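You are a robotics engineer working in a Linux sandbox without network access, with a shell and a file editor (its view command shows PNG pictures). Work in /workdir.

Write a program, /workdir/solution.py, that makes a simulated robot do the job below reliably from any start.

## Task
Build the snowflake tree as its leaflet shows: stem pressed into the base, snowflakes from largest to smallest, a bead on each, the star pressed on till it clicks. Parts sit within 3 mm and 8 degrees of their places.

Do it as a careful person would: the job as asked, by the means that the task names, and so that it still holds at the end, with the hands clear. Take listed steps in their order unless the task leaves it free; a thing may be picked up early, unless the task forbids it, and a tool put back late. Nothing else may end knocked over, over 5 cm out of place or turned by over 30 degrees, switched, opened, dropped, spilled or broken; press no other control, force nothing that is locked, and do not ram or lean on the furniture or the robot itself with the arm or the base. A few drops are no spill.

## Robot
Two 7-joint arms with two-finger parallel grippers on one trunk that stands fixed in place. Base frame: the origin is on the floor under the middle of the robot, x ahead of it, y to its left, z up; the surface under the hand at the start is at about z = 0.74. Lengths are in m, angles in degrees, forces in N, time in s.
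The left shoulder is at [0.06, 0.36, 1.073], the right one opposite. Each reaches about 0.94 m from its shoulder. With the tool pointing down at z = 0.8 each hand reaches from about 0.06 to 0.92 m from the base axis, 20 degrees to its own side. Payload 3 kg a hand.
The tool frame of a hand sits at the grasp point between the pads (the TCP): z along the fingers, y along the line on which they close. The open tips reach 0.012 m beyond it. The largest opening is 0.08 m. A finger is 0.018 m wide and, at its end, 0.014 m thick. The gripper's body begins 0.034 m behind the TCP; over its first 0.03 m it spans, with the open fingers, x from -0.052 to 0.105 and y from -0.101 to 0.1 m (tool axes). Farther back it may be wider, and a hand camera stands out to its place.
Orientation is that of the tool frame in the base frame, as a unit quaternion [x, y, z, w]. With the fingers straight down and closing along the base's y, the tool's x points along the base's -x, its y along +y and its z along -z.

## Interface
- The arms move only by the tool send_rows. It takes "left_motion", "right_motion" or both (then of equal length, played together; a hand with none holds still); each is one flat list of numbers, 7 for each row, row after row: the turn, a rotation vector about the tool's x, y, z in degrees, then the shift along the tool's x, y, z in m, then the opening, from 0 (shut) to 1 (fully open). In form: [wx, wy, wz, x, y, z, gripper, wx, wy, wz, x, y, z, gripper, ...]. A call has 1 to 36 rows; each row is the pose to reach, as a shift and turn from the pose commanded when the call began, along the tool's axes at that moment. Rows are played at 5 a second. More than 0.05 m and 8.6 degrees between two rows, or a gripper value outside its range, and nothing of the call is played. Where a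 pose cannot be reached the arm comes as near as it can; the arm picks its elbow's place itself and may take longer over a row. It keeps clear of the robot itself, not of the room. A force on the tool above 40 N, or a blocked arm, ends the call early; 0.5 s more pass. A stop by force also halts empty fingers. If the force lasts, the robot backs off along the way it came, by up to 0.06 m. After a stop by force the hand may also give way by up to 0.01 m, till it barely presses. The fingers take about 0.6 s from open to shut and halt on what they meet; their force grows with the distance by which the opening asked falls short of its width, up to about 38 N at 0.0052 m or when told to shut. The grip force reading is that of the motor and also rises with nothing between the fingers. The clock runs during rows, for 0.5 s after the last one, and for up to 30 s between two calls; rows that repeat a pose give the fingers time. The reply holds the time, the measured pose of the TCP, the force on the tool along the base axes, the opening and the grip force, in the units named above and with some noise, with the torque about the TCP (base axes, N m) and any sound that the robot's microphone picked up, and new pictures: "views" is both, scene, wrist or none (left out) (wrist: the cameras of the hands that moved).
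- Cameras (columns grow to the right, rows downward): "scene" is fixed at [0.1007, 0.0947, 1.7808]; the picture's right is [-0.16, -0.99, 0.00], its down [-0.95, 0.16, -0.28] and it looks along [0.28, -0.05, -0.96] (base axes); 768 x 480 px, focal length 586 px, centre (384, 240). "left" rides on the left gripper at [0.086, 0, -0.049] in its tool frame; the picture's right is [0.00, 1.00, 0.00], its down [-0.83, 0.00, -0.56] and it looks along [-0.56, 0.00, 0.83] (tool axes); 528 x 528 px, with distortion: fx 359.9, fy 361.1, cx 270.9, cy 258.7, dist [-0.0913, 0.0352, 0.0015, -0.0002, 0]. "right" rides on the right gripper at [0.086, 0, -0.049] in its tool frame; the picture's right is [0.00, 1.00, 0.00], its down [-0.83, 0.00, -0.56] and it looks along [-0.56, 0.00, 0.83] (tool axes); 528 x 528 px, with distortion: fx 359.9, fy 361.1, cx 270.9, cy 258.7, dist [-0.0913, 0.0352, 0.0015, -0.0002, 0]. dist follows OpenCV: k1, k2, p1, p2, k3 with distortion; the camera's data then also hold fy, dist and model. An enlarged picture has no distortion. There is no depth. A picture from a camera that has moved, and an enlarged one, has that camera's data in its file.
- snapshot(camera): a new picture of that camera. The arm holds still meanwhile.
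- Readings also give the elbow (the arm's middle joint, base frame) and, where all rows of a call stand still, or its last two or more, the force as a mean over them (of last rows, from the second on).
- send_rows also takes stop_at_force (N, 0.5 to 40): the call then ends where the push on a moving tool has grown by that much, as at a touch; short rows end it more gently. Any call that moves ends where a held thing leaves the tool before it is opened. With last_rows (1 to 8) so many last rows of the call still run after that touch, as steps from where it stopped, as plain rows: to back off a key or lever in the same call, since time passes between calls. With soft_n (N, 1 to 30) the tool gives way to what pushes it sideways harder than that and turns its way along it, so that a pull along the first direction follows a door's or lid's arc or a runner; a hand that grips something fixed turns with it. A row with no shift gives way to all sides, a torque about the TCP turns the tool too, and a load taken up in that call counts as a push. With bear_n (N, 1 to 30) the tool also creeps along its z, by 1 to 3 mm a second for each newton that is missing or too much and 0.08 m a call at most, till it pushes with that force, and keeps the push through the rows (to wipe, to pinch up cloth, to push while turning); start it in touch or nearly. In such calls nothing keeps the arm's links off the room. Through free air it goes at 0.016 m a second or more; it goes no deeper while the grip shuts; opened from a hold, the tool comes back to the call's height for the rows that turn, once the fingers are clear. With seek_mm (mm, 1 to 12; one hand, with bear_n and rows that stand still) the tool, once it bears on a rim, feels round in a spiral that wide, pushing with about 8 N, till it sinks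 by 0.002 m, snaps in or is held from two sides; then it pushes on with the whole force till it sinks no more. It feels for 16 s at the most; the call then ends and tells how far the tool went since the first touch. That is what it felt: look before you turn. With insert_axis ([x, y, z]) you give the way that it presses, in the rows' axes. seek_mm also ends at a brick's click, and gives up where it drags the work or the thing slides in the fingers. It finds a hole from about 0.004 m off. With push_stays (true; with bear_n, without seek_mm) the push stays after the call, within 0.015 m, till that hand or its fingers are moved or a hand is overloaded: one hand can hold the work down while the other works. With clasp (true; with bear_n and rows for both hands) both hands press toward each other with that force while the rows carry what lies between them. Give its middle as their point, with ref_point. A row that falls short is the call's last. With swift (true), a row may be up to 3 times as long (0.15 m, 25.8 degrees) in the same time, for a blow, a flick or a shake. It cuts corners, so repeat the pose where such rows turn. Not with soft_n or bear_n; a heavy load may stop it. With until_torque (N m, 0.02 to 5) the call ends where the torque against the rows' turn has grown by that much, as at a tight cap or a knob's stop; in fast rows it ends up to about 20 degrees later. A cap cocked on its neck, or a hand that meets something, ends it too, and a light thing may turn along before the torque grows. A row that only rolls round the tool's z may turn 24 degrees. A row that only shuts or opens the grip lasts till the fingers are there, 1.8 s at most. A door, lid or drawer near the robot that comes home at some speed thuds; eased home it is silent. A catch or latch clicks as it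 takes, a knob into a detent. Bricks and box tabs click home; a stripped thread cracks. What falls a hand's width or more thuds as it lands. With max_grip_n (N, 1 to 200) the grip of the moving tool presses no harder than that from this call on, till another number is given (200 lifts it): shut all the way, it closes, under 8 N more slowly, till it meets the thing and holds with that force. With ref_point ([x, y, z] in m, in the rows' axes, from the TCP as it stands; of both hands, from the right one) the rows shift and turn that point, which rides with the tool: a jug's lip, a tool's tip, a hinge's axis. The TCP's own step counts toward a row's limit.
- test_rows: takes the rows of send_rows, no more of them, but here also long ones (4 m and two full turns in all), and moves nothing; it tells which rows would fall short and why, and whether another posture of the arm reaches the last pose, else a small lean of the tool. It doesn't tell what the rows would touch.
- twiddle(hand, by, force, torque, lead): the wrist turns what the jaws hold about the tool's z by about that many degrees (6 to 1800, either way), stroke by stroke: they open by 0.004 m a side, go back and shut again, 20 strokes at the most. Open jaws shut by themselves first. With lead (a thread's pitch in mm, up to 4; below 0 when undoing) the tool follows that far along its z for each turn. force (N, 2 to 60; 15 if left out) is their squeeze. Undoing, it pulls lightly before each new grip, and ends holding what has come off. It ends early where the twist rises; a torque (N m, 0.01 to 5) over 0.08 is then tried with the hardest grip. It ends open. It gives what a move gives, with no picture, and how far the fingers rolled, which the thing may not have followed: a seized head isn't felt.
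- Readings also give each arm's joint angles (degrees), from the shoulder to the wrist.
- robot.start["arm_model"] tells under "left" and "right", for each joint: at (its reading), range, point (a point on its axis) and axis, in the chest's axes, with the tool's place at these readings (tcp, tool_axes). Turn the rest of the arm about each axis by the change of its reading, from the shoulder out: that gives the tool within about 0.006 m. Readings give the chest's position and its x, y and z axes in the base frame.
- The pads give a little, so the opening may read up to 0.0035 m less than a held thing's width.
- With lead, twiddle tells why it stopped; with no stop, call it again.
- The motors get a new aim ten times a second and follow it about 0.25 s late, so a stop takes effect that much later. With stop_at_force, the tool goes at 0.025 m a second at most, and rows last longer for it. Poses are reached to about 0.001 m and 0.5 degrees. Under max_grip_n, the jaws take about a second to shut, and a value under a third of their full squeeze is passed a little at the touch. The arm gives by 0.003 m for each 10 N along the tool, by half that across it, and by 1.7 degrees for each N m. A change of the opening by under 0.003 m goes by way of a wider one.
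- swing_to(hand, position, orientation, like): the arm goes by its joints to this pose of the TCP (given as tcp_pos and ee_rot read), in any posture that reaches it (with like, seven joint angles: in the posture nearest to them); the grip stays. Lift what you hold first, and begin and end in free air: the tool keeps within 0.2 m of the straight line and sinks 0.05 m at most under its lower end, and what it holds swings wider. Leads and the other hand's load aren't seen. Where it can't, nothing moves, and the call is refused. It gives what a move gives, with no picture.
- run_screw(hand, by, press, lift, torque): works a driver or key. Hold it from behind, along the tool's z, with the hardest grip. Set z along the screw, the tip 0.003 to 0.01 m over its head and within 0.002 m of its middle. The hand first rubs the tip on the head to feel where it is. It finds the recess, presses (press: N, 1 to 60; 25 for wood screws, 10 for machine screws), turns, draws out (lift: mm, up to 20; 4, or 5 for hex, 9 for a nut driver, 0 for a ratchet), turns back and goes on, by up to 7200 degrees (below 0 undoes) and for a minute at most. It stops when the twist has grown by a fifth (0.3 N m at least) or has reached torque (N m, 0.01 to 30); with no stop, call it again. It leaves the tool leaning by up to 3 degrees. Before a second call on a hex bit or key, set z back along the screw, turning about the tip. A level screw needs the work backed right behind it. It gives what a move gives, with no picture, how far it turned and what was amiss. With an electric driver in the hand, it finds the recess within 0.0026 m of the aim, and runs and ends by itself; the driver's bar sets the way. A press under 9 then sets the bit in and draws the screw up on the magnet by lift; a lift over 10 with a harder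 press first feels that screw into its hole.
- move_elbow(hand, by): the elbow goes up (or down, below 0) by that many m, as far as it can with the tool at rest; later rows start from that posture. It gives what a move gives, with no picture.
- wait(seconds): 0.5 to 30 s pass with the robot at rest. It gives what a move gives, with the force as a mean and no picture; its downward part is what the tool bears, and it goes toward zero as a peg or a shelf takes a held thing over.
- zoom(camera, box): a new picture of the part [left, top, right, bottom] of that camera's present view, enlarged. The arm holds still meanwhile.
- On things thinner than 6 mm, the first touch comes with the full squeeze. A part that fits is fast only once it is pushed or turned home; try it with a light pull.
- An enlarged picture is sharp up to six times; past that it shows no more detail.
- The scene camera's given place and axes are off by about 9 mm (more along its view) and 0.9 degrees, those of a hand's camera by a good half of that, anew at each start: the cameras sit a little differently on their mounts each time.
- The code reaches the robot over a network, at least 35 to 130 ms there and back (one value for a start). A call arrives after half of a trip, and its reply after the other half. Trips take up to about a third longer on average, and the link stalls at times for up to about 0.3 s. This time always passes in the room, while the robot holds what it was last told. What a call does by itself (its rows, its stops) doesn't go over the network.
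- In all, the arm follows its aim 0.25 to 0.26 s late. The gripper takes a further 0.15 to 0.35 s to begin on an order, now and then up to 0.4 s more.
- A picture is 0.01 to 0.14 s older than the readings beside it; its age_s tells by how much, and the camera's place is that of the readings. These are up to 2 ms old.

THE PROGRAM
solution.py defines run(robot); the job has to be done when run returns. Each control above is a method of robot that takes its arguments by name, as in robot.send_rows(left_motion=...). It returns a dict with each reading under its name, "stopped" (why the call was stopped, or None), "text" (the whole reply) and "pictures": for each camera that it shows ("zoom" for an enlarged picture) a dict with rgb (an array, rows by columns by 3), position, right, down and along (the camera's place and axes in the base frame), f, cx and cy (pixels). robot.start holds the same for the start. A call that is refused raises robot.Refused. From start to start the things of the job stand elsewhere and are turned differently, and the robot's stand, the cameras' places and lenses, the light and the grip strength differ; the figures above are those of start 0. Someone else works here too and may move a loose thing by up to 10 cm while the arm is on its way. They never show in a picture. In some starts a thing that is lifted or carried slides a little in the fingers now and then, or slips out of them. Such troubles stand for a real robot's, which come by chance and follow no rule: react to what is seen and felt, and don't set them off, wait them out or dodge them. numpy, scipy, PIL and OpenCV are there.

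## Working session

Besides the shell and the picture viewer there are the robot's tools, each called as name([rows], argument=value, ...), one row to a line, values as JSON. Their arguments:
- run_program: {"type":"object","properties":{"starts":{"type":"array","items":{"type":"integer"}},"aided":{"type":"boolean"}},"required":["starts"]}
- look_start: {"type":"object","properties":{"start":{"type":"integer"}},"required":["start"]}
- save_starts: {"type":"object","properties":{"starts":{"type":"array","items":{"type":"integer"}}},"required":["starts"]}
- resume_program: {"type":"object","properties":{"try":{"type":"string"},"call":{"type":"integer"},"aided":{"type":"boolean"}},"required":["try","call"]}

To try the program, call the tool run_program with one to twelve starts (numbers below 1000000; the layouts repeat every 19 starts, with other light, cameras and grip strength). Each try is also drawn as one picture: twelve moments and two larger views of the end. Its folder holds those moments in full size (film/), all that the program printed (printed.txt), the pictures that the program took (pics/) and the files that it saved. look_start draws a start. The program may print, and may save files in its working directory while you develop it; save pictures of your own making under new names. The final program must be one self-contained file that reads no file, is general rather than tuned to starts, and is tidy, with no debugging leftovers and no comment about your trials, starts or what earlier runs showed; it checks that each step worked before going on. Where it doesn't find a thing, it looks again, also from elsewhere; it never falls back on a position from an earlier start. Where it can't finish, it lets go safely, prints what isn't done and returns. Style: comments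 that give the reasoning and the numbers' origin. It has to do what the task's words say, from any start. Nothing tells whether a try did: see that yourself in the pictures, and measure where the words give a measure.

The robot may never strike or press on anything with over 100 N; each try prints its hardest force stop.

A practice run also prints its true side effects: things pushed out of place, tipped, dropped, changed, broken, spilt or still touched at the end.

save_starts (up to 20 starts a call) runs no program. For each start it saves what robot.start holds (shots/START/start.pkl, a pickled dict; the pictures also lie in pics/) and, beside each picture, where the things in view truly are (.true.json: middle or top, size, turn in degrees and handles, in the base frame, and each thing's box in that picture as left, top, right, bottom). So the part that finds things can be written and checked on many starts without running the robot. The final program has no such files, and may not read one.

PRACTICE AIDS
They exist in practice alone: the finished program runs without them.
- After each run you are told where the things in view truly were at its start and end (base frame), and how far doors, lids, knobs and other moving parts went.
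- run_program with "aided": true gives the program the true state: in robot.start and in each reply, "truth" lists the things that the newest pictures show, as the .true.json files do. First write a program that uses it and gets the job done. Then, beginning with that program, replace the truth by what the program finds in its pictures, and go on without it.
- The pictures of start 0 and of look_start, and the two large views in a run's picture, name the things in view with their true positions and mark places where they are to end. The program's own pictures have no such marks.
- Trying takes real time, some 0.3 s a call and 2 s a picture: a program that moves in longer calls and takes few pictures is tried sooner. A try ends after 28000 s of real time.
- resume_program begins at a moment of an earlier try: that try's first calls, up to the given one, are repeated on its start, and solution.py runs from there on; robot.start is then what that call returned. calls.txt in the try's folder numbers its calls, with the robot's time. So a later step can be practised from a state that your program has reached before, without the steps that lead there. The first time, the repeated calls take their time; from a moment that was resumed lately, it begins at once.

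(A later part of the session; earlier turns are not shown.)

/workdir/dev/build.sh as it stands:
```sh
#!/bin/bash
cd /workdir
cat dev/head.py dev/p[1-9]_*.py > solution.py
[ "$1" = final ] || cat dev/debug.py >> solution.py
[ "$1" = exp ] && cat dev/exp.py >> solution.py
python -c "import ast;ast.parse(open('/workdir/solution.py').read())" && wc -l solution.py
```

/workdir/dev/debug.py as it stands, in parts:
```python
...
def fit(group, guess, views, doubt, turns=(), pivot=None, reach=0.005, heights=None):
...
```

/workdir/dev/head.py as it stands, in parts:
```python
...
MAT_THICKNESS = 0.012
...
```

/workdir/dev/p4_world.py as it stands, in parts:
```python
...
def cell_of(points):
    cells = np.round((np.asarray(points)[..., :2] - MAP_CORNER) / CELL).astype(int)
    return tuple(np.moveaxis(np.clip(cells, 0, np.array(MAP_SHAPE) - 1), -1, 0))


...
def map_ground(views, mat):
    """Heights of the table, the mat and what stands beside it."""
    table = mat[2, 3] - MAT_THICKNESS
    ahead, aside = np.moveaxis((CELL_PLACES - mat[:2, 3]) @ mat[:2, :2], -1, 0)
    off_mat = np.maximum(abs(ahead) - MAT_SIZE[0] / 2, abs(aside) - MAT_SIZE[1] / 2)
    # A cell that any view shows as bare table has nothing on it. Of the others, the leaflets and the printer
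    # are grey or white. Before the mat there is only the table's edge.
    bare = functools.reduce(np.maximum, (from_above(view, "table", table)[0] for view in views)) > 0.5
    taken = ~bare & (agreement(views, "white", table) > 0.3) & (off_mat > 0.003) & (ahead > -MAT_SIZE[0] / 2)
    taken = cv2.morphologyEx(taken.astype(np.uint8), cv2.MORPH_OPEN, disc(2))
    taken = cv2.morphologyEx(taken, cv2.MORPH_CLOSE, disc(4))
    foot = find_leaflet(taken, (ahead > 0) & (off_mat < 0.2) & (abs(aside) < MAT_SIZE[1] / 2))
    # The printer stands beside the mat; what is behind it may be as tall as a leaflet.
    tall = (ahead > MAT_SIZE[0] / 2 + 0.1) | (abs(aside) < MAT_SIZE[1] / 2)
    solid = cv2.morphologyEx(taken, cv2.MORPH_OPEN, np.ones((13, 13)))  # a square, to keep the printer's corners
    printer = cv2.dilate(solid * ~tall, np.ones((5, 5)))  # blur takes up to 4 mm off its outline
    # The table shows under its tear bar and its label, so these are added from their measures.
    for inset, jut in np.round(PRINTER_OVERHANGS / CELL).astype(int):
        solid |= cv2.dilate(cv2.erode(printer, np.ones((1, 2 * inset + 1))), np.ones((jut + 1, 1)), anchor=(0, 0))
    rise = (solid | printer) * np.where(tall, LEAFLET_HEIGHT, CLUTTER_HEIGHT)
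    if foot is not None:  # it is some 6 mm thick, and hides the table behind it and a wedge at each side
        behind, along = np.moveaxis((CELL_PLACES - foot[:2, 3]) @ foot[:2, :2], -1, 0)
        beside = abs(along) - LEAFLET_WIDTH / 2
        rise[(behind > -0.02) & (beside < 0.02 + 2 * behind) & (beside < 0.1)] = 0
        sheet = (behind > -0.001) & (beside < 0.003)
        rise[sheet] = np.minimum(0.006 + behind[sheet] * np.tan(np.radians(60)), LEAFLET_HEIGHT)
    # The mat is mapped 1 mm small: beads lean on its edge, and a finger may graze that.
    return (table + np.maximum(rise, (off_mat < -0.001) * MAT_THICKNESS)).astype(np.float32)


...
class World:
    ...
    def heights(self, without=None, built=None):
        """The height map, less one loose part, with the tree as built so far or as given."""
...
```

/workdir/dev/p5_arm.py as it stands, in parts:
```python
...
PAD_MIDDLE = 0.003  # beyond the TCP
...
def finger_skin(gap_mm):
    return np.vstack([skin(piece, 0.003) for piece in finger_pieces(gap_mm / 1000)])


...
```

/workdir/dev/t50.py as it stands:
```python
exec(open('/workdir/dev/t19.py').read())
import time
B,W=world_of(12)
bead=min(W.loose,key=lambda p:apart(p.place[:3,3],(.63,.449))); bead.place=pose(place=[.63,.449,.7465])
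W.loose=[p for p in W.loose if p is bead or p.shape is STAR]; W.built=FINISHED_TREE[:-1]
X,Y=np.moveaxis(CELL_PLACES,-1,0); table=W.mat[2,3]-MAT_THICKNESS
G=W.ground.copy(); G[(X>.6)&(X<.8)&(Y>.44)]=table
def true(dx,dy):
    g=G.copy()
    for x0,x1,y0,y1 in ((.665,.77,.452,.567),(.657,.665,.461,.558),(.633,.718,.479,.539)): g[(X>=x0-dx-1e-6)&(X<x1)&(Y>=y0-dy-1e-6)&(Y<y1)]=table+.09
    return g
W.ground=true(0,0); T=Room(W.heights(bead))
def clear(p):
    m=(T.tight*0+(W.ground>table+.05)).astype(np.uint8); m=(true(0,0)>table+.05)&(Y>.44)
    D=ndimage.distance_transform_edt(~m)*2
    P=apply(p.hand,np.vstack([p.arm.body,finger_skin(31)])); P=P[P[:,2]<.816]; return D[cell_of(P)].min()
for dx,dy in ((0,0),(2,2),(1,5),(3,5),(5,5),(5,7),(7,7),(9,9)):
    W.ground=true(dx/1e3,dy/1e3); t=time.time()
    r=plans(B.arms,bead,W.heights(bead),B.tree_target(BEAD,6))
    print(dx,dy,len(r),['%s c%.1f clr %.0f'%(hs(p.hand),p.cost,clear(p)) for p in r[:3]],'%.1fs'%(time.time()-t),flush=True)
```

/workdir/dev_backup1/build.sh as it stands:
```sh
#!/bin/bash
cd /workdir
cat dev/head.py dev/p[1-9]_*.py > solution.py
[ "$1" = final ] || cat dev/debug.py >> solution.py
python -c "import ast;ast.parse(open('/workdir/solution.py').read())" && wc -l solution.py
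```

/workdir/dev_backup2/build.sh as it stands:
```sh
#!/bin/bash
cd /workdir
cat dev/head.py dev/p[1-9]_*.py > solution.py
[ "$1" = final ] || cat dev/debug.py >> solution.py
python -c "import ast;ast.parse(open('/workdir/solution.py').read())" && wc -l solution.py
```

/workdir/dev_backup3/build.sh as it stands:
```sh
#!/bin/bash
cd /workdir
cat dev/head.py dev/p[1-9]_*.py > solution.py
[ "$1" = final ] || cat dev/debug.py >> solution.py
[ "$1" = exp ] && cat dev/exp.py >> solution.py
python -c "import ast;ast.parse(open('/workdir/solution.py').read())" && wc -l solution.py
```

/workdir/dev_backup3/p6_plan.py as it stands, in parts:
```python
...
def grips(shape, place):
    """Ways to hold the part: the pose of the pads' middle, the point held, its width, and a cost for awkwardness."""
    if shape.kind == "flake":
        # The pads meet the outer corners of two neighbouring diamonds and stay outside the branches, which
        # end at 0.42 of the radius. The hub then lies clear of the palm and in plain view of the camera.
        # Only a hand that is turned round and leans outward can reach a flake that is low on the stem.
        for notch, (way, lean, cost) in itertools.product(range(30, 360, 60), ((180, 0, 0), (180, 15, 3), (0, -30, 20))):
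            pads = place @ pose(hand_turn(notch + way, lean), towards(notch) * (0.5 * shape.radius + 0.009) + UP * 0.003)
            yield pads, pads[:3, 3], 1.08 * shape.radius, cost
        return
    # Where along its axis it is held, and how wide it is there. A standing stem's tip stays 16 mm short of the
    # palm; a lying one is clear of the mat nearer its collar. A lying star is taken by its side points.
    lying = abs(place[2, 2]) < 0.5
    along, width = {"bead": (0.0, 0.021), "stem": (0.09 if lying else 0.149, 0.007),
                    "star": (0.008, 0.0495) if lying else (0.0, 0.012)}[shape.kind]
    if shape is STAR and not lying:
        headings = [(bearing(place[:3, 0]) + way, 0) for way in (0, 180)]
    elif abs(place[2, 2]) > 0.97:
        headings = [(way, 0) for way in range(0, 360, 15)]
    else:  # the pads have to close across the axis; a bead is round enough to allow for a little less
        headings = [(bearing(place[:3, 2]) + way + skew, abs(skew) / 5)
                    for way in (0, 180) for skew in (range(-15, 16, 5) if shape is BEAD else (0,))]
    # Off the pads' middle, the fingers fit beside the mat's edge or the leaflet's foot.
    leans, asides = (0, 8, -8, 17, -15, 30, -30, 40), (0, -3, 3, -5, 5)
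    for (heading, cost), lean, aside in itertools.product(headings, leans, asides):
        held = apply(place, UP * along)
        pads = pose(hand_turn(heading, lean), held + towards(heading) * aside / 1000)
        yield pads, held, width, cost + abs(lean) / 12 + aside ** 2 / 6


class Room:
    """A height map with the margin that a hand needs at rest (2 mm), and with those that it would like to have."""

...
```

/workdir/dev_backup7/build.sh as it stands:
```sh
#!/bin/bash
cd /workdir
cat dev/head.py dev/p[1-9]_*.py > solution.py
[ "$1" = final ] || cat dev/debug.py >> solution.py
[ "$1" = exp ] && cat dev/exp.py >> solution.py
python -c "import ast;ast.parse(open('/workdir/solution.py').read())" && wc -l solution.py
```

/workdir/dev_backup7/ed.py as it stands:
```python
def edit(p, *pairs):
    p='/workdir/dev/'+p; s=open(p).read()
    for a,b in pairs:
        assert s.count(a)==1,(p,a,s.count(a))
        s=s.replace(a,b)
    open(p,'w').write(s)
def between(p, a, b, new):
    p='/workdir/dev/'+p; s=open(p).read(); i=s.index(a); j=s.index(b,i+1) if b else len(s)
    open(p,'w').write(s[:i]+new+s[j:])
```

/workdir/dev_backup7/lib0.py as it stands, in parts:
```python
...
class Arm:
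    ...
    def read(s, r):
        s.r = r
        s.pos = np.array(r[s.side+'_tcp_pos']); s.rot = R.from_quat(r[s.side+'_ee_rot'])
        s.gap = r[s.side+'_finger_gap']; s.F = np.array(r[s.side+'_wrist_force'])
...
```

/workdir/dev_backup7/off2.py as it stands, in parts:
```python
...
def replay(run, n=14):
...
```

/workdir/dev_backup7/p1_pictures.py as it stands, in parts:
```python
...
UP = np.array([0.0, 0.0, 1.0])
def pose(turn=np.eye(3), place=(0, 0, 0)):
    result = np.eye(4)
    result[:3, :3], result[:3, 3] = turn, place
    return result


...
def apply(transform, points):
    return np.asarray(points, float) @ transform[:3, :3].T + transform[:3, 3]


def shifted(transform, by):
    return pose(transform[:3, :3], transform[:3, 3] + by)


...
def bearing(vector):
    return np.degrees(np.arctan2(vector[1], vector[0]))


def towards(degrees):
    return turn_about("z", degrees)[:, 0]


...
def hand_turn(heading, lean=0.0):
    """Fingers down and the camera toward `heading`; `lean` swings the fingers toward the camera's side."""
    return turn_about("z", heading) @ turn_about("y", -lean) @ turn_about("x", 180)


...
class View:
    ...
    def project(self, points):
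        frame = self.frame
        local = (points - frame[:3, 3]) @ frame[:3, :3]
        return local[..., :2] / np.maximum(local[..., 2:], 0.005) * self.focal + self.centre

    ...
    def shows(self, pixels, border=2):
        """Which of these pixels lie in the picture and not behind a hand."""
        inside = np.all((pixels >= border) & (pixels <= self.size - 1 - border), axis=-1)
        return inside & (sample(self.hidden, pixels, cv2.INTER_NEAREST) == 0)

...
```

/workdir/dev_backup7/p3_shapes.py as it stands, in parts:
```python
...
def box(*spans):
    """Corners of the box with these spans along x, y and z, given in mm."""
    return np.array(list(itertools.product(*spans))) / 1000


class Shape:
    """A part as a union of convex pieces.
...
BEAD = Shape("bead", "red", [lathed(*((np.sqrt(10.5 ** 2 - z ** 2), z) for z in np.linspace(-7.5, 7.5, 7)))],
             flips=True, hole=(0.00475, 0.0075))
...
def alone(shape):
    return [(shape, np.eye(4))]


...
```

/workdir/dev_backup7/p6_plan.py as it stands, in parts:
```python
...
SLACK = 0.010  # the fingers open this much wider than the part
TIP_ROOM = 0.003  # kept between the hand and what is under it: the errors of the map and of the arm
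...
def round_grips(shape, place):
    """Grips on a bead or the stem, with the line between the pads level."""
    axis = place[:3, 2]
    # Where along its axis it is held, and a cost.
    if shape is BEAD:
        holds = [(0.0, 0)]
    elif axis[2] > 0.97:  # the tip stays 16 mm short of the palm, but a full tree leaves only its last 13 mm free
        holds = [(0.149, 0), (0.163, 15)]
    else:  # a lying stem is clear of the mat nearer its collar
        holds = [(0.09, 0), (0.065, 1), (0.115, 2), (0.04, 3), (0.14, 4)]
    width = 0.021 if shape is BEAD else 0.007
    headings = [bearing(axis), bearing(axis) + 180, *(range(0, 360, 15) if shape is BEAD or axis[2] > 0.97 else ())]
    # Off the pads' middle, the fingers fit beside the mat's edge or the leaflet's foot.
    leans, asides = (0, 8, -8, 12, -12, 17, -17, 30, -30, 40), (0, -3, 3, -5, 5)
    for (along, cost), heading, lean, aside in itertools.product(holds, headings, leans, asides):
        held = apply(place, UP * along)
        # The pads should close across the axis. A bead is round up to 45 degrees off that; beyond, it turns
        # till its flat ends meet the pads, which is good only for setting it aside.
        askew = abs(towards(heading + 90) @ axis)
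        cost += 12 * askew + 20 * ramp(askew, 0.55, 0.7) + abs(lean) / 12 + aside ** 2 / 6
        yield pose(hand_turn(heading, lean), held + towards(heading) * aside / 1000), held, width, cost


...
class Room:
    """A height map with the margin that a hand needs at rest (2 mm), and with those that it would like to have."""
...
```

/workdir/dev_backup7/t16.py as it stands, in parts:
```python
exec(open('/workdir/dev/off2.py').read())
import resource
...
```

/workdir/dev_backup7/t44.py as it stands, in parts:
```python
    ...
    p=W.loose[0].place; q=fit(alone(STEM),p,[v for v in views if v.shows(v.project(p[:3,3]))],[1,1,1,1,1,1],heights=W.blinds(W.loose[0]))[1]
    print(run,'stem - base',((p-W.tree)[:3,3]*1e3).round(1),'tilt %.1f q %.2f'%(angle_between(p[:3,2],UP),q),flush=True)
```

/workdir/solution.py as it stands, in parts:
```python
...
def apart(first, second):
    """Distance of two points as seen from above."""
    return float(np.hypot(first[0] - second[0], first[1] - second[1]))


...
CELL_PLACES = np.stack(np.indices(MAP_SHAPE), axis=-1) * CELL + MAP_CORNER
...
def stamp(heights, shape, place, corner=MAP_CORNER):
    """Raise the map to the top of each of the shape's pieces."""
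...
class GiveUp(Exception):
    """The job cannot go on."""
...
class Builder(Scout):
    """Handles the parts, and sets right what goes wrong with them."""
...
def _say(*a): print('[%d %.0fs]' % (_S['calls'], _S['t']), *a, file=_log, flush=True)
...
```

```bash
cd /workdir; cat dev/p3_shapes.py
```

```text
# ------------------------------------------------------------------ the parts' shapes, and fitting them to pictures
# Sizes were measured in enlarged pictures of the kit. A part's z axis is the one that ends along the stem.

def ring(radius, height, sides=24):
    angles = np.arange(sides) * 2 * np.pi / sides
    return np.column_stack([radius * np.cos(angles), radius * np.sin(angles), np.full(sides, height)])


def lathed(*profile):
    """Corners of the convex round body with these (radius, height) pairs, given in mm."""
    return np.vstack([ring(radius / 1000, height / 1000) for radius, height in profile])


def plate(corners, thickness):
    return np.array([[x, y, z] for x, y in corners for z in (-thickness / 2, thickness / 2)])


def box(*spans):
    """Corners of the box with these spans along x, y and z, given in mm."""
    return np.array(list(itertools.product(*spans))) / 1000


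class Shape:
    """A part as a union of convex pieces.

    step: it looks the same after a turn of so many degrees about z (0: round); flips: also upside down.
    hole: the radius and height of a dark opening in its top.
    """

    def __init__(self, kind, colour, pieces, step=0, flips=False, hole=None):
        self.kind, self.colour, self.pieces, self.step, self.flips, self.hole = kind, colour, pieces, step, flips, hole
        self.corners = np.vstack(pieces)
        self.radius = np.linalg.norm(self.corners[:, :2], axis=1).max()
        self.bottom, self.top = self.corners[:, 2].min(), self.corners[:, 2].max()

    def upright(self, place):
        """The same placing, with z turned upward if the shape cannot tell."""
        return place @ pose(turn_about("x", 180)) if self.flips and place[2, 2] < 0 else place

    def like(self, before, place):
        """The same placing, but turned about z as it was before if the shape is round."""
        return place if self.step else pose(turn_between(before[:3, 2], place[:3, 2]) @ before[:3, :3], place[:3, 3])


def flake_shape(colour, radius):
    """Six arms, each a bar with a diamond at its end and two branches, on a hub. One tip lies along x."""
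    bar = max(0.085, 0.003 / radius)
    arm = [[(0, bar), (0.8, bar), (0.8, -bar), (0, -bar)],
           [(1, 0), (0.82, 0.145), (0.66, 0), (0.82, -0.145)],
           [(0.37, 0), (0.495, 0.24), (0.655, 0.295), (0.64, 0.14), (0.56, 0)],
           [(0.37, 0), (0.495, -0.24), (0.655, -0.295), (0.64, -0.14), (0.56, 0)]]
    pieces = [plate(np.array(corners) * radius, 0.004) @ turn_about("z", angle).T
              for corners in arm for angle in range(0, 360, 60)]
    return Shape("flake", colour, pieces + [lathed((12.2, -2), (12.2, 2))], step=60, flips=True)


def star_shape():
    """Five points in the x-z plane, on a socket that opens downward. The origin is the star's middle."""
    kite = np.array([(0, 0), (-0.0073, 0.010), (0, 0.026), (0.0073, 0.010)])
    upward = plate(kite, 0.0105) @ turn_about("x", 90).T
    return Shape("star", "gold", [upward @ turn_about("y", angle).T for angle in range(0, 360, 72)]
                 + [lathed((6.5, -36), (6.5, -10))], step=180)


def bare_stem(lowest):
    """The stem from that height up."""
    return Shape("stem", "wood", [lathed((3.5, 1000 * lowest), (3.5, 165), (1.3, 170))])


FLAKES = [flake_shape(("green", "white")[level % 2], 0.057 - 0.005 * level) for level in range(7)]
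# A bead is a ball of 21 mm, cut flat to 15 mm.
BEAD = Shape("bead", "red", [lathed(*((np.sqrt(10.5 ** 2 - z ** 2), z) for z in np.linspace(-7.5, 7.5, 7)))],
             flips=True, hole=(0.00475, 0.0075))
BASE = Shape("base", "white", [lathed((50, -22), (50, -3), (47, 0))], hole=(0.004, 0.0))
# The stem's origin is the shoulder under its collar; the pin below it goes into the base.
STEM = Shape("stem", "wood", bare_stem(-0.015).pieces + [lathed((12, 0), (11, 24))])
# The collar is as brown as the mat, but stands out while it is held over the white base.
STEM_OVER_BASE = [(bare_stem(0.024), np.eye(4)), (Shape("stem", "tinted", STEM.pieces[1:]), np.eye(4))]
STAR = star_shape()
MAT = Shape("mat", "mat", [plate(itertools.product(*np.outer(MAT_SIZE, (-0.5, 0.5))), MAT_THICKNESS)
                           - UP * MAT_THICKNESS / 2])
# Shares of an outline that lie on edges. A part in plain view gives 0.6 to 0.95; one that is half hidden or
# lies over its own colour gives about half of that; a place without it next to nothing.
FAINT_FIT, GOOD_FIT, PLAIN_FIT = 0.2, 0.45, 0.8


def cover(mask, pieces, place, view):
    """Fill in the mask where convex pieces show in the view. Returns each one's outline, as corners and as pixels."""
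    hulls = []
    for piece in pieces:
        pixels = np.clip(view.project(apply(place, piece)), -1e5, 1e5)
        order = cv2.convexHull(pixels.astype(np.float32), returnPoints=False).ravel()
        cv2.fillConvexPoly(mask, np.round(pixels[order] * 16).astype(np.int32), 1, shift=4)
        hulls.append((piece[order], pixels[order]))
    return hulls


def hide(pieces, place, views, margin=3):
    """Mark what lies behind these pieces, or within so many pixels of them, as hidden in the views."""
    for view in views:
        mask = np.zeros_like(view.hidden)
        cover(mask, pieces, place, view)
        view.hidden |= cv2.dilate(mask, disc(margin))


def outline(shape, place, view):
    """Points (in the part's frame) along the shape's outline in the view, with outward normals in the picture."""
    mask = np.zeros_like(view.hidden)
    hulls = cover(mask, shape.pieces, place, view)
    starts = np.vstack([corners for corners, _ in hulls])
    spans, runs = (np.vstack([np.roll(hull[i], -1, axis=0) - hull[i] for hull in hulls]) for i in (0, 1))
    lengths = np.minimum(np.linalg.norm(runs, axis=1), 2000)
    stations = np.linspace(0, lengths.sum(), int(np.clip(lengths.sum() / 2, 40, 900)), endpoint=False)
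    edge = np.minimum(np.searchsorted(np.cumsum(lengths), stations, "right"), len(lengths) - 1)
    points = starts[edge] + spans[edge] * (1 - (np.cumsum(lengths)[edge] - stations) / (lengths[edge] + 1e-9))[:, None]
    normals = unit(runs[edge])[:, ::-1] * [1, -1]
    outside = sample(mask, view.project(apply(place, points)) + 2 * normals, cv2.INTER_NEAREST) == 0
    return points[outside], normals[outside]


def rim(radius, height, place, view):
    """The same for a circle round the part's axis."""
    points = ring(radius, height, int(np.clip(3 * radius * view.pixels_per_metre(place[:3, 3]), 28, 300)))
    pixels = view.project(apply(place, points))
    normals = unit(np.roll(pixels, -1, axis=0) - np.roll(pixels, 1, axis=0))[:, ::-1] * [1, -1]
    return points, normals * np.sign(np.sum(normals * (pixels - pixels.mean(axis=0))))


def contours(shape, place, view):
    """The lines that the shape should show: their points and normals, and the image that has an edge there."""
    points, normals = outline(shape, place, view)
    facing = unit(view.eye - place[:3, 3]) @ place[:3, 2]
    if shape.hole is None:
        return [(points, normals, view.score(shape.colour))]
    radius, height = shape.hole[0], shape.hole[1] * np.sign(facing)
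    if shape is BEAD and view.pixels_per_metre(place[:3, 3]) > 4000 and abs(facing) > 0.2:
        # From near by, a bead's glossy end mirrors things of any colour; but both its rims are plain to see.
        ball = abs(points[:, 2] - height) > 0.001
        return [(points[ball], normals[ball], view.score(shape.colour)),
                (*rim(radius, height, place, view), view.logs), (*rim(0.00735, height, place, view), view.logs)]
    # A hole is darker than its rim. Seen edge-on it is no guide, and counts as not found.
    return [(points, normals, view.score(shape.colour)),
            (*rim(radius, height, place, view), -view.light * (abs(facing) > 0.2))]


def nearest_edges(image, pixels, normals, reach, width):
    """How far along each normal the image falls off, within `reach` pixels and over `width`, and whether it does.

    In an image of several channels, any change counts as a fall.
    """
    step = max(reach / 12, 0.4)
    span = max(2, round(width / step))
    stations = (np.arange(25 + span) - 12 - span / 2) * step
    profiles = sample(image, pixels[:, None] + normals[:, None] * stations[:, None])
    falls, steps = profiles[:, :-span] - profiles[:, span:], -np.diff(profiles, axis=1)
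    if image.ndim == 3:
        falls, steps = np.tanh(2 * np.linalg.norm(falls, axis=-1)), np.linalg.norm(steps, axis=-1)
    best = np.argmax(falls * (1 - 0.5 * np.linspace(-1, 1, 25) ** 2), axis=1)
    window = best[:, None] + np.arange(span)
    steps = np.maximum(np.take_along_axis(steps, window, axis=1), 1e-6)
    return (steps * (stations[window] + step / 2)).sum(axis=1) / steps.sum(axis=1), falls[range(len(best)), best] > 0.3


def fit_once(group, guess, views, doubt, pivot, reach, heights):
    """Move a rigid group of shapes, each with its seat in the group, till their outlines lie on the pictures' edges.

    doubt: how far it may be from the guess, in degrees about and in mm along the axes of `pivot`.
    heights: a map of the things that may hide some of it, or None.
    Returns the placing and the share of the outline in view that lies on an edge; none counts if the
    outline does not hold the shape's colour.
    """
    relative = np.linalg.inv(pivot) @ guess
    doubt = np.concatenate([np.radians(doubt[:3]), np.array(doubt[3:]) / 1000, [0.7]])
    values = np.zeros(7)  # the last is how many pixels blur and colour thresholds swell an outline

    def placed(trial):
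        return pivot @ pose(turn_by(trial[:3]), trial[3:6]) @ relative

    def misses(trial):
        place = placed(trial)
        return np.concatenate([np.sum((view.project(apply(place, points)) - edges) * normals, axis=1) + swell * trial[6]
                               for view, points, normals, edges, swell in matches])

    for window in np.geomspace(reach, 0.001, 7 + (group[0][0] is BEAD)):
        matches, weights, hits, inside, whole = [], [], [], [], 0
        for view, (shape, seat) in itertools.product(views, group):
            place = placed(values) @ seat
            scale = view.pixels_per_metre(apply(place, shape.corners.mean(axis=0)))
            for (points, normals, image), swell in zip(contours(shape, place, view), (1, 0, 0)):
                pixels = view.project(apply(place, points))
                shown = view.shows(pixels) & (heights is None or in_sight(apply(place, points), view.eye, heights))
                whole += len(shown)
                # A bead's two rims, 2.6 mm apart, would be mixed up till its outline has placed it.
                if shown.sum() < 8 or (image.ndim == 3 and window > 0.002):
                    continue
                points, pixels, normals = points[shown], pixels[shown], normals[shown]
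                # An edge is about three pixels wide, or 0.4 mm where a shadow softens it.
                offsets, found = nearest_edges(image, pixels, normals, window * scale, max(3, 0.0004 * scale))
                matches.append((view, apply(seat, points), normals, pixels + normals * offsets[:, None], swell))
                strays = offsets - swell * values[6]
                # Errors along an outline go together, so a whole outline counts as 25 measurements.
                weight = 25 / len(shown) / max(1.0, 0.0003 * scale) ** 2
                weights.append(found * weight / (1 + (strays / max(1.2, 0.6 * window * scale)) ** 2) ** 2)
                hits.append(found & (abs(strays) < max(1.2, (0.0004 if shape is BEAD else 0.0007) * scale)))
                if swell:
                    inside.append(sample(image, pixels - normals * max(1.5, 0.0015 * scale)))
        if not inside or sum(map(len, hits)) < 0.05 * whole:
            return guess, 0.0
        values = improve(misses, values, np.concatenate(weights), np.zeros(7), doubt)
    return placed(values), float(np.concatenate(hits).mean() * ramp(np.concatenate(inside).mean(), 0.2, 0.4))


def alone(shape):
    return [(shape, np.eye(4))]


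def fit(group, guess, views, doubt, turns=(), pivot=None, reach=0.005, heights=None):
    """The best fit from the guess and from these turns of it (degrees about the pivot's axes, likeliest first).

    The pivot is by default the base's axes at the group's origin.
    """
    pivot = pose(place=guess[:3, 3]) if pivot is None else pivot
    best = guess, 0.0
    for turn in [(0, 0, 0), *turns]:
        start = pivot @ pose(turn_by(np.radians(turn))) @ np.linalg.inv(pivot) @ guess
        place, quality = fit_once(group, start, views, doubt, pivot, reach, heights)
        if quality > best[1] + 0.04:
            best = place, quality
        if best[1] > PLAIN_FIT:
            break
    return best


def tilts(*angles):
    """Turns by these angles about six level axes."""
    return [towards(way) * angle for angle in angles for way in range(0, 360, 60)]


def spins(*angles):
    """Turns by these angles about the upright, either way."""
    return [UP * angle * way for angle in angles for way in (1, -1)]
```

```bash
cd /workdir; cat > dev/t51.py <<'EOF'
exec(open('/workdir/dev/off2.py').read())
PR=Shape("printer","white",[box((0,105),(0,115),(0,75)),box((-8,0),(9,106),(72,75)),box((-32,53),(27,87),(75,76))])
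for run in sys.argv[1:]:
    B,views,T=replay(run); W=B.world; print(); table=W.mat[2,3]-MAT_THICKNESS
    for d in ((0,0),(4,0),(6,3),(3,-3),(8,6)):
        g=pose(W.mat[:3,:3],[*(apply(W.mat,[.115+d[0]/1e3,.382+d[1]/1e3,0])[:2]),table])
        vs=[v for v in views if v.shows(v.project(g[:3,3]))]
        p,q=fit(alone(PR),g,vs,[.01,.01,3,5,5,.3],reach=.008)
        print(len(vs),p[:3,3].round(4),((p-W.mat)[:2,3]*1e3).round(1),'%.1f q %.2f'%(bearing(p[:3,0]),q))
EOF
python dev/t51.py 030_start335 030_start12
```

```text
mat [0.55   0.0695 0.751 ] -0.03 q 0.90 
6 [0.6681 0.4512 0.7393] [118.1 381.7] -0.3 q 0.75
6 [0.6682 0.4512 0.7393] [118.2 381.7] -0.3 q 0.76
6 [0.6682 0.4512 0.7392] [118.2 381.7] -0.3 q 0.76
6 [0.6682 0.4511 0.7393] [118.2 381.6] -0.3 q 0.76
6 [0.6682 0.4513 0.7392] [118.2 381.8] -0.4 q 0.75
mat [0.5503 0.0707 0.7511] -0.02 q 0.90 
7 [0.6687 0.454  0.7395] [118.4 383.3] -0.8 q 0.75
6 [0.6689 0.4539 0.7395] [118.6 383.2] -0.7 q 0.76
6 [0.669  0.454  0.7394] [118.7 383.3] -0.7 q 0.76
7 [0.6689 0.4539 0.7395] [118.5 383.2] -0.7 q 0.76
6 [0.6691 0.454  0.7394] [118.8 383.3] -0.7 q 0.75
```

```bash
cd /workdir; python - <<'EOF'
exec(open('dev/ed.py').read())
edit('p4_world.py', ("""    printer = cv2.dilate(solid * ~tall, np.ones((5, 5)))  # blur takes up to 4 mm off its outline
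""", """    printer = cv2.dilate(solid * ~tall, np.ones((5, 3)))  # blur and shade take 4 mm off its front and 2 mm off a side
"""))
edit('p6_plan.py', ("""        yield pose(hand_turn(heading, lean), held + towards(heading) * aside / 1000), held, width, cost
""", """        pads = pose(hand_turn(heading, lean), held + towards(heading) * aside / 1000)
        yield pads, held, width, cost
        # In a tight spot, one finger passes a bead with only 1.5 mm to spare.
        for way in (1, -1) if shape is BEAD else ():
            yield pads @ pose(place=[0, way * (SLACK / 2 - 0.0015), 0]), held, width, cost + 6
"""))
EOF
python dev/t50.py
```

```text
0 0 5 ['[0.63  0.447 0.757] h75 t40 c18.5 clr 4', '[0.626 0.448 0.757] h75 t40 c20.8 clr 6', '[0.63  0.448 0.757] h75 t30 c24.1 clr 4'] 6.0s
2 2 2 ['[0.626 0.448 0.757] h75 t30 c26.1 clr 8', '[0.626 0.448 0.757] h75 t40 c27.0 clr 6'] 5.2s
1 5 0 [] 6.3s
3 5 0 [] 6.4s
5 5 0 [] 6.2s
5 7 0 [] 6.8s
7 7 0 [] 6.4s
9 9 0 [] 6.4s
```

```bash
cd /workdir; cat > dev/t52.py <<'EOF'
exec(open('/workdir/dev/t50.py').read().split('for dx,dy in')[0])
arm=B.arms[0]; D=ndimage.distance_transform_edt(~((true(0,0)>table+.05)&(Y>.44)))*2
W.ground=G; R=Room(W.heights(bead)); held=bead.place[:3,3]; res=[]
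body=np.vstack([arm.body,finger_skin(31)])
for h in range(40,100,5):
  for lean in (8,12,17,24,30,35,40,44):
    for aside in (0,-3,-5,-7,3):
      for slide in (0,3.5,-3.5):
        for hh,ll,aa in ((h,lean,aside),):
          hand=pose(hand_turn(hh,ll),held+towards(hh)*aa/1000)@pose(place=[0,slide/1e3,-PAD_MIDDLE])
          P=apply(hand,body); rise=max(0,(R.tight[cell_of(P)]-P[:,2]).max()+TIP_ROOM); hand=shifted(hand,UP*rise)
          a,_,l=(held-hand[:3,3])@hand[:3,:3]
          if abs(a)>.006 or l>.0115: continue
          P=apply(hand,body); P=P[P[:,2]<.83]; res.append((D[cell_of(P)].min().round(1),hh,ll,aa,slide,round(a*1e3,1),round(l*1e3,1)))
res.sort(reverse=True)
for r in res[:25]: print(r)
EOF
python dev/t52.py
```

```text
(np.float64(8.2), 65, 30, 0, -3.5, np.float64(-4.9), np.float64(11.5))
(np.float64(8.0), 80, 40, -3, -3.5, np.float64(-3.0), np.float64(11.3))
(np.float64(8.0), 80, 35, -3, -3.5, np.float64(-2.2), np.float64(11.4))
(np.float64(8.0), 80, 30, -3, -3.5, np.float64(-1.3), np.float64(11.3))
(np.float64(8.0), 80, 24, -3, -3.5, np.float64(-0.3), np.float64(11.0))
(np.float64(8.0), 75, 30, 0, -3.5, np.float64(-3.9), np.float64(9.8))
(np.float64(8.0), 75, 24, 0, -3.5, np.float64(-3.0), np.float64(9.8))
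(np.float64(8.0), 70, 40, 0, -3.5, np.float64(-5.8), np.float64(10.0))
(np.float64(8.0), 70, 35, 0, -3.5, np.float64(-4.7), np.float64(9.7))
(np.float64(8.0), 70, 30, 0, -3.5, np.float64(-3.9), np.float64(9.8))
(np.float64(8.0), 70, 24, 0, -3.5, np.float64(-3.0), np.float64(9.8))
(np.float64(6.3), 85, 35, -3, -3.5, np.float64(-2.2), np.float64(11.4))
(np.float64(6.3), 85, 30, -3, -3.5, np.float64(-1.3), np.float64(11.3))
(np.float64(6.3), 75, 40, 0, -3.5, np.float64(-5.3), np.float64(9.3))
(np.float64(6.3), 75, 35, 0, -3.5, np.float64(-4.7), np.float64(9.7))
(np.float64(6.0), 85, 35, -3, 0, np.float64(-2.2), np.float64(11.4))
(np.float64(6.0), 85, 30, -3, 0, np.float64(-1.3), np.float64(11.3))
(np.float64(6.0), 80, 35, -3, 0, np.float64(-2.2), np.float64(11.4))
(np.float64(6.0), 80, 30, -3, 0, np.float64(-1.3), np.float64(11.3))
(np.float64(6.0), 80, 24, -3, 0, np.float64(-0.3), np.float64(11.0))
(np.float64(6.0), 70, 24, 3, -3.5, np.float64(-5.8), np.float64(8.6))
(np.float64(6.0), 65, 24, 3, -3.5, np.float64(-5.8), np.float64(8.6))
(np.float64(5.7), 85, 24, -3, 0, np.float64(-0.3), np.float64(11.0))
(np.float64(5.7), 80, 30, 0, -3.5, np.float64(-3.9), np.float64(9.8))
(np.float64(4.5), 90, 40, -3, -3.5, np.float64(-3.0), np.float64(11.3))
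```

```bash
cd /workdir; sed -i 's/for dx,dy in ((0,0).*/for dx,dy in ((-3,-3),(-1,-3),(-2,0),(-1,-1),(1,1),(0,2),(0,3),(2,3),(3,1),(4,2),(0,4)):/' dev/t50.py; python dev/t50.py
cat > dev/exp2.py <<'EOF'

# ======================= EXPERIMENT: only the bead at the printer (not in the final file)
_sv2 = Builder.survey
def _survey2(self):
    _sv2(self); w = self.world
    bead = min(w.loose, key=lambda p: apart(p.place[:3,3], (.63,.449)))
    for p in w.loose:
        if p.shape is BEAD and p is not bead: stamp(w.fixtures, BEAD, p.place)
    w.loose = [p for p in w.loose if p.shape is not BEAD or p is bead]
    X, Y = np.moveaxis(CELL_PLACES, -1, 0); m = w.ground > w.mat[2,3]+.05
    _say('PRINTER side %.3f front %.3f' % (Y[m & (abs(X-.685) < .01) & (Y > .44)].min(), X[m & (abs(Y-.456) < .0015) & (X > .6)].min()), 'bead', bead.place[:3,3])
    np.save('ground.npy', w.ground[280:420, 590:720])
Builder.survey = _survey2
_po = Builder.put_on
def _put_on(self):
    if len(self.world.built) > 3: raise GiveUp('experiment over')
    _po(self)
Builder.put_on = _put_on
EOF
dev/build.sh; cat dev/exp2.py >> solution.py
```

```text
-3 -3 4 ['[0.63  0.447 0.757] h75 t40 c14.5 clr 4', '[0.63  0.448 0.757] h75 t30 c20.1 clr 4', '[0.63  0.444 0.757] h90 t30 c20.1 clr 4'] 6.3s
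-1 -3 4 ['[0.63  0.447 0.757] h75 t40 c14.5 clr 4', '[0.63  0.448 0.757] h75 t30 c20.1 clr 4', '[0.63  0.444 0.757] h90 t40 c21.4 clr 4'] 5.5s
-2 0 4 ['[0.63  0.447 0.757] h75 t40 c14.5 clr 4', '[0.63  0.448 0.757] h75 t30 c20.1 clr 4', '[0.63  0.444 0.757] h90 t30 c24.1 clr 4'] 6.6s
-1 -1 5 ['[0.63  0.447 0.757] h75 t40 c18.5 clr 4', '[0.626 0.448 0.757] h75 t40 c20.8 clr 6', '[0.63  0.448 0.757] h75 t30 c24.1 clr 4'] 6.8s
1 1 2 ['[0.626 0.448 0.757] h75 t30 c26.1 clr 8', '[0.626 0.448 0.757] h75 t40 c27.0 clr 6'] 6.3s
0 2 4 ['[0.63  0.447 0.757] h75 t40 c19.8 clr 4', '[0.63  0.448 0.757] h75 t30 c24.1 clr 4', '[0.626 0.448 0.757] h75 t40 c26.0 clr 6'] 6.1s
0 3 4 ['[0.63  0.447 0.757] h75 t40 c21.5 clr 4', '[0.63  0.448 0.757] h75 t30 c24.1 clr 4', '[0.626 0.448 0.757] h75 t40 c27.8 clr 6'] 5.1s
2 3 1 ['[0.626 0.448 0.757] h75 t30 c30.1 clr 8'] 4.0s
3 1 2 ['[0.626 0.448 0.757] h75 t40 c27.0 clr 6', '[0.626 0.448 0.757] h75 t30 c30.1 clr 8'] 4.1s
4 2 2 ['[0.626 0.448 0.757] h75 t40 c27.0 clr 6', '[0.626 0.448 0.757] h75 t30 c30.1 clr 8'] 4.7s
0 4 4 ['[0.63  0.447 0.757] h75 t40 c21.5 clr 4', '[0.63  0.448 0.757] h75 t30 c24.1 clr 4', '[0.626 0.448 0.757] h75 t40 c27.8 clr 6'] 7.0s
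2223 solution.py
```

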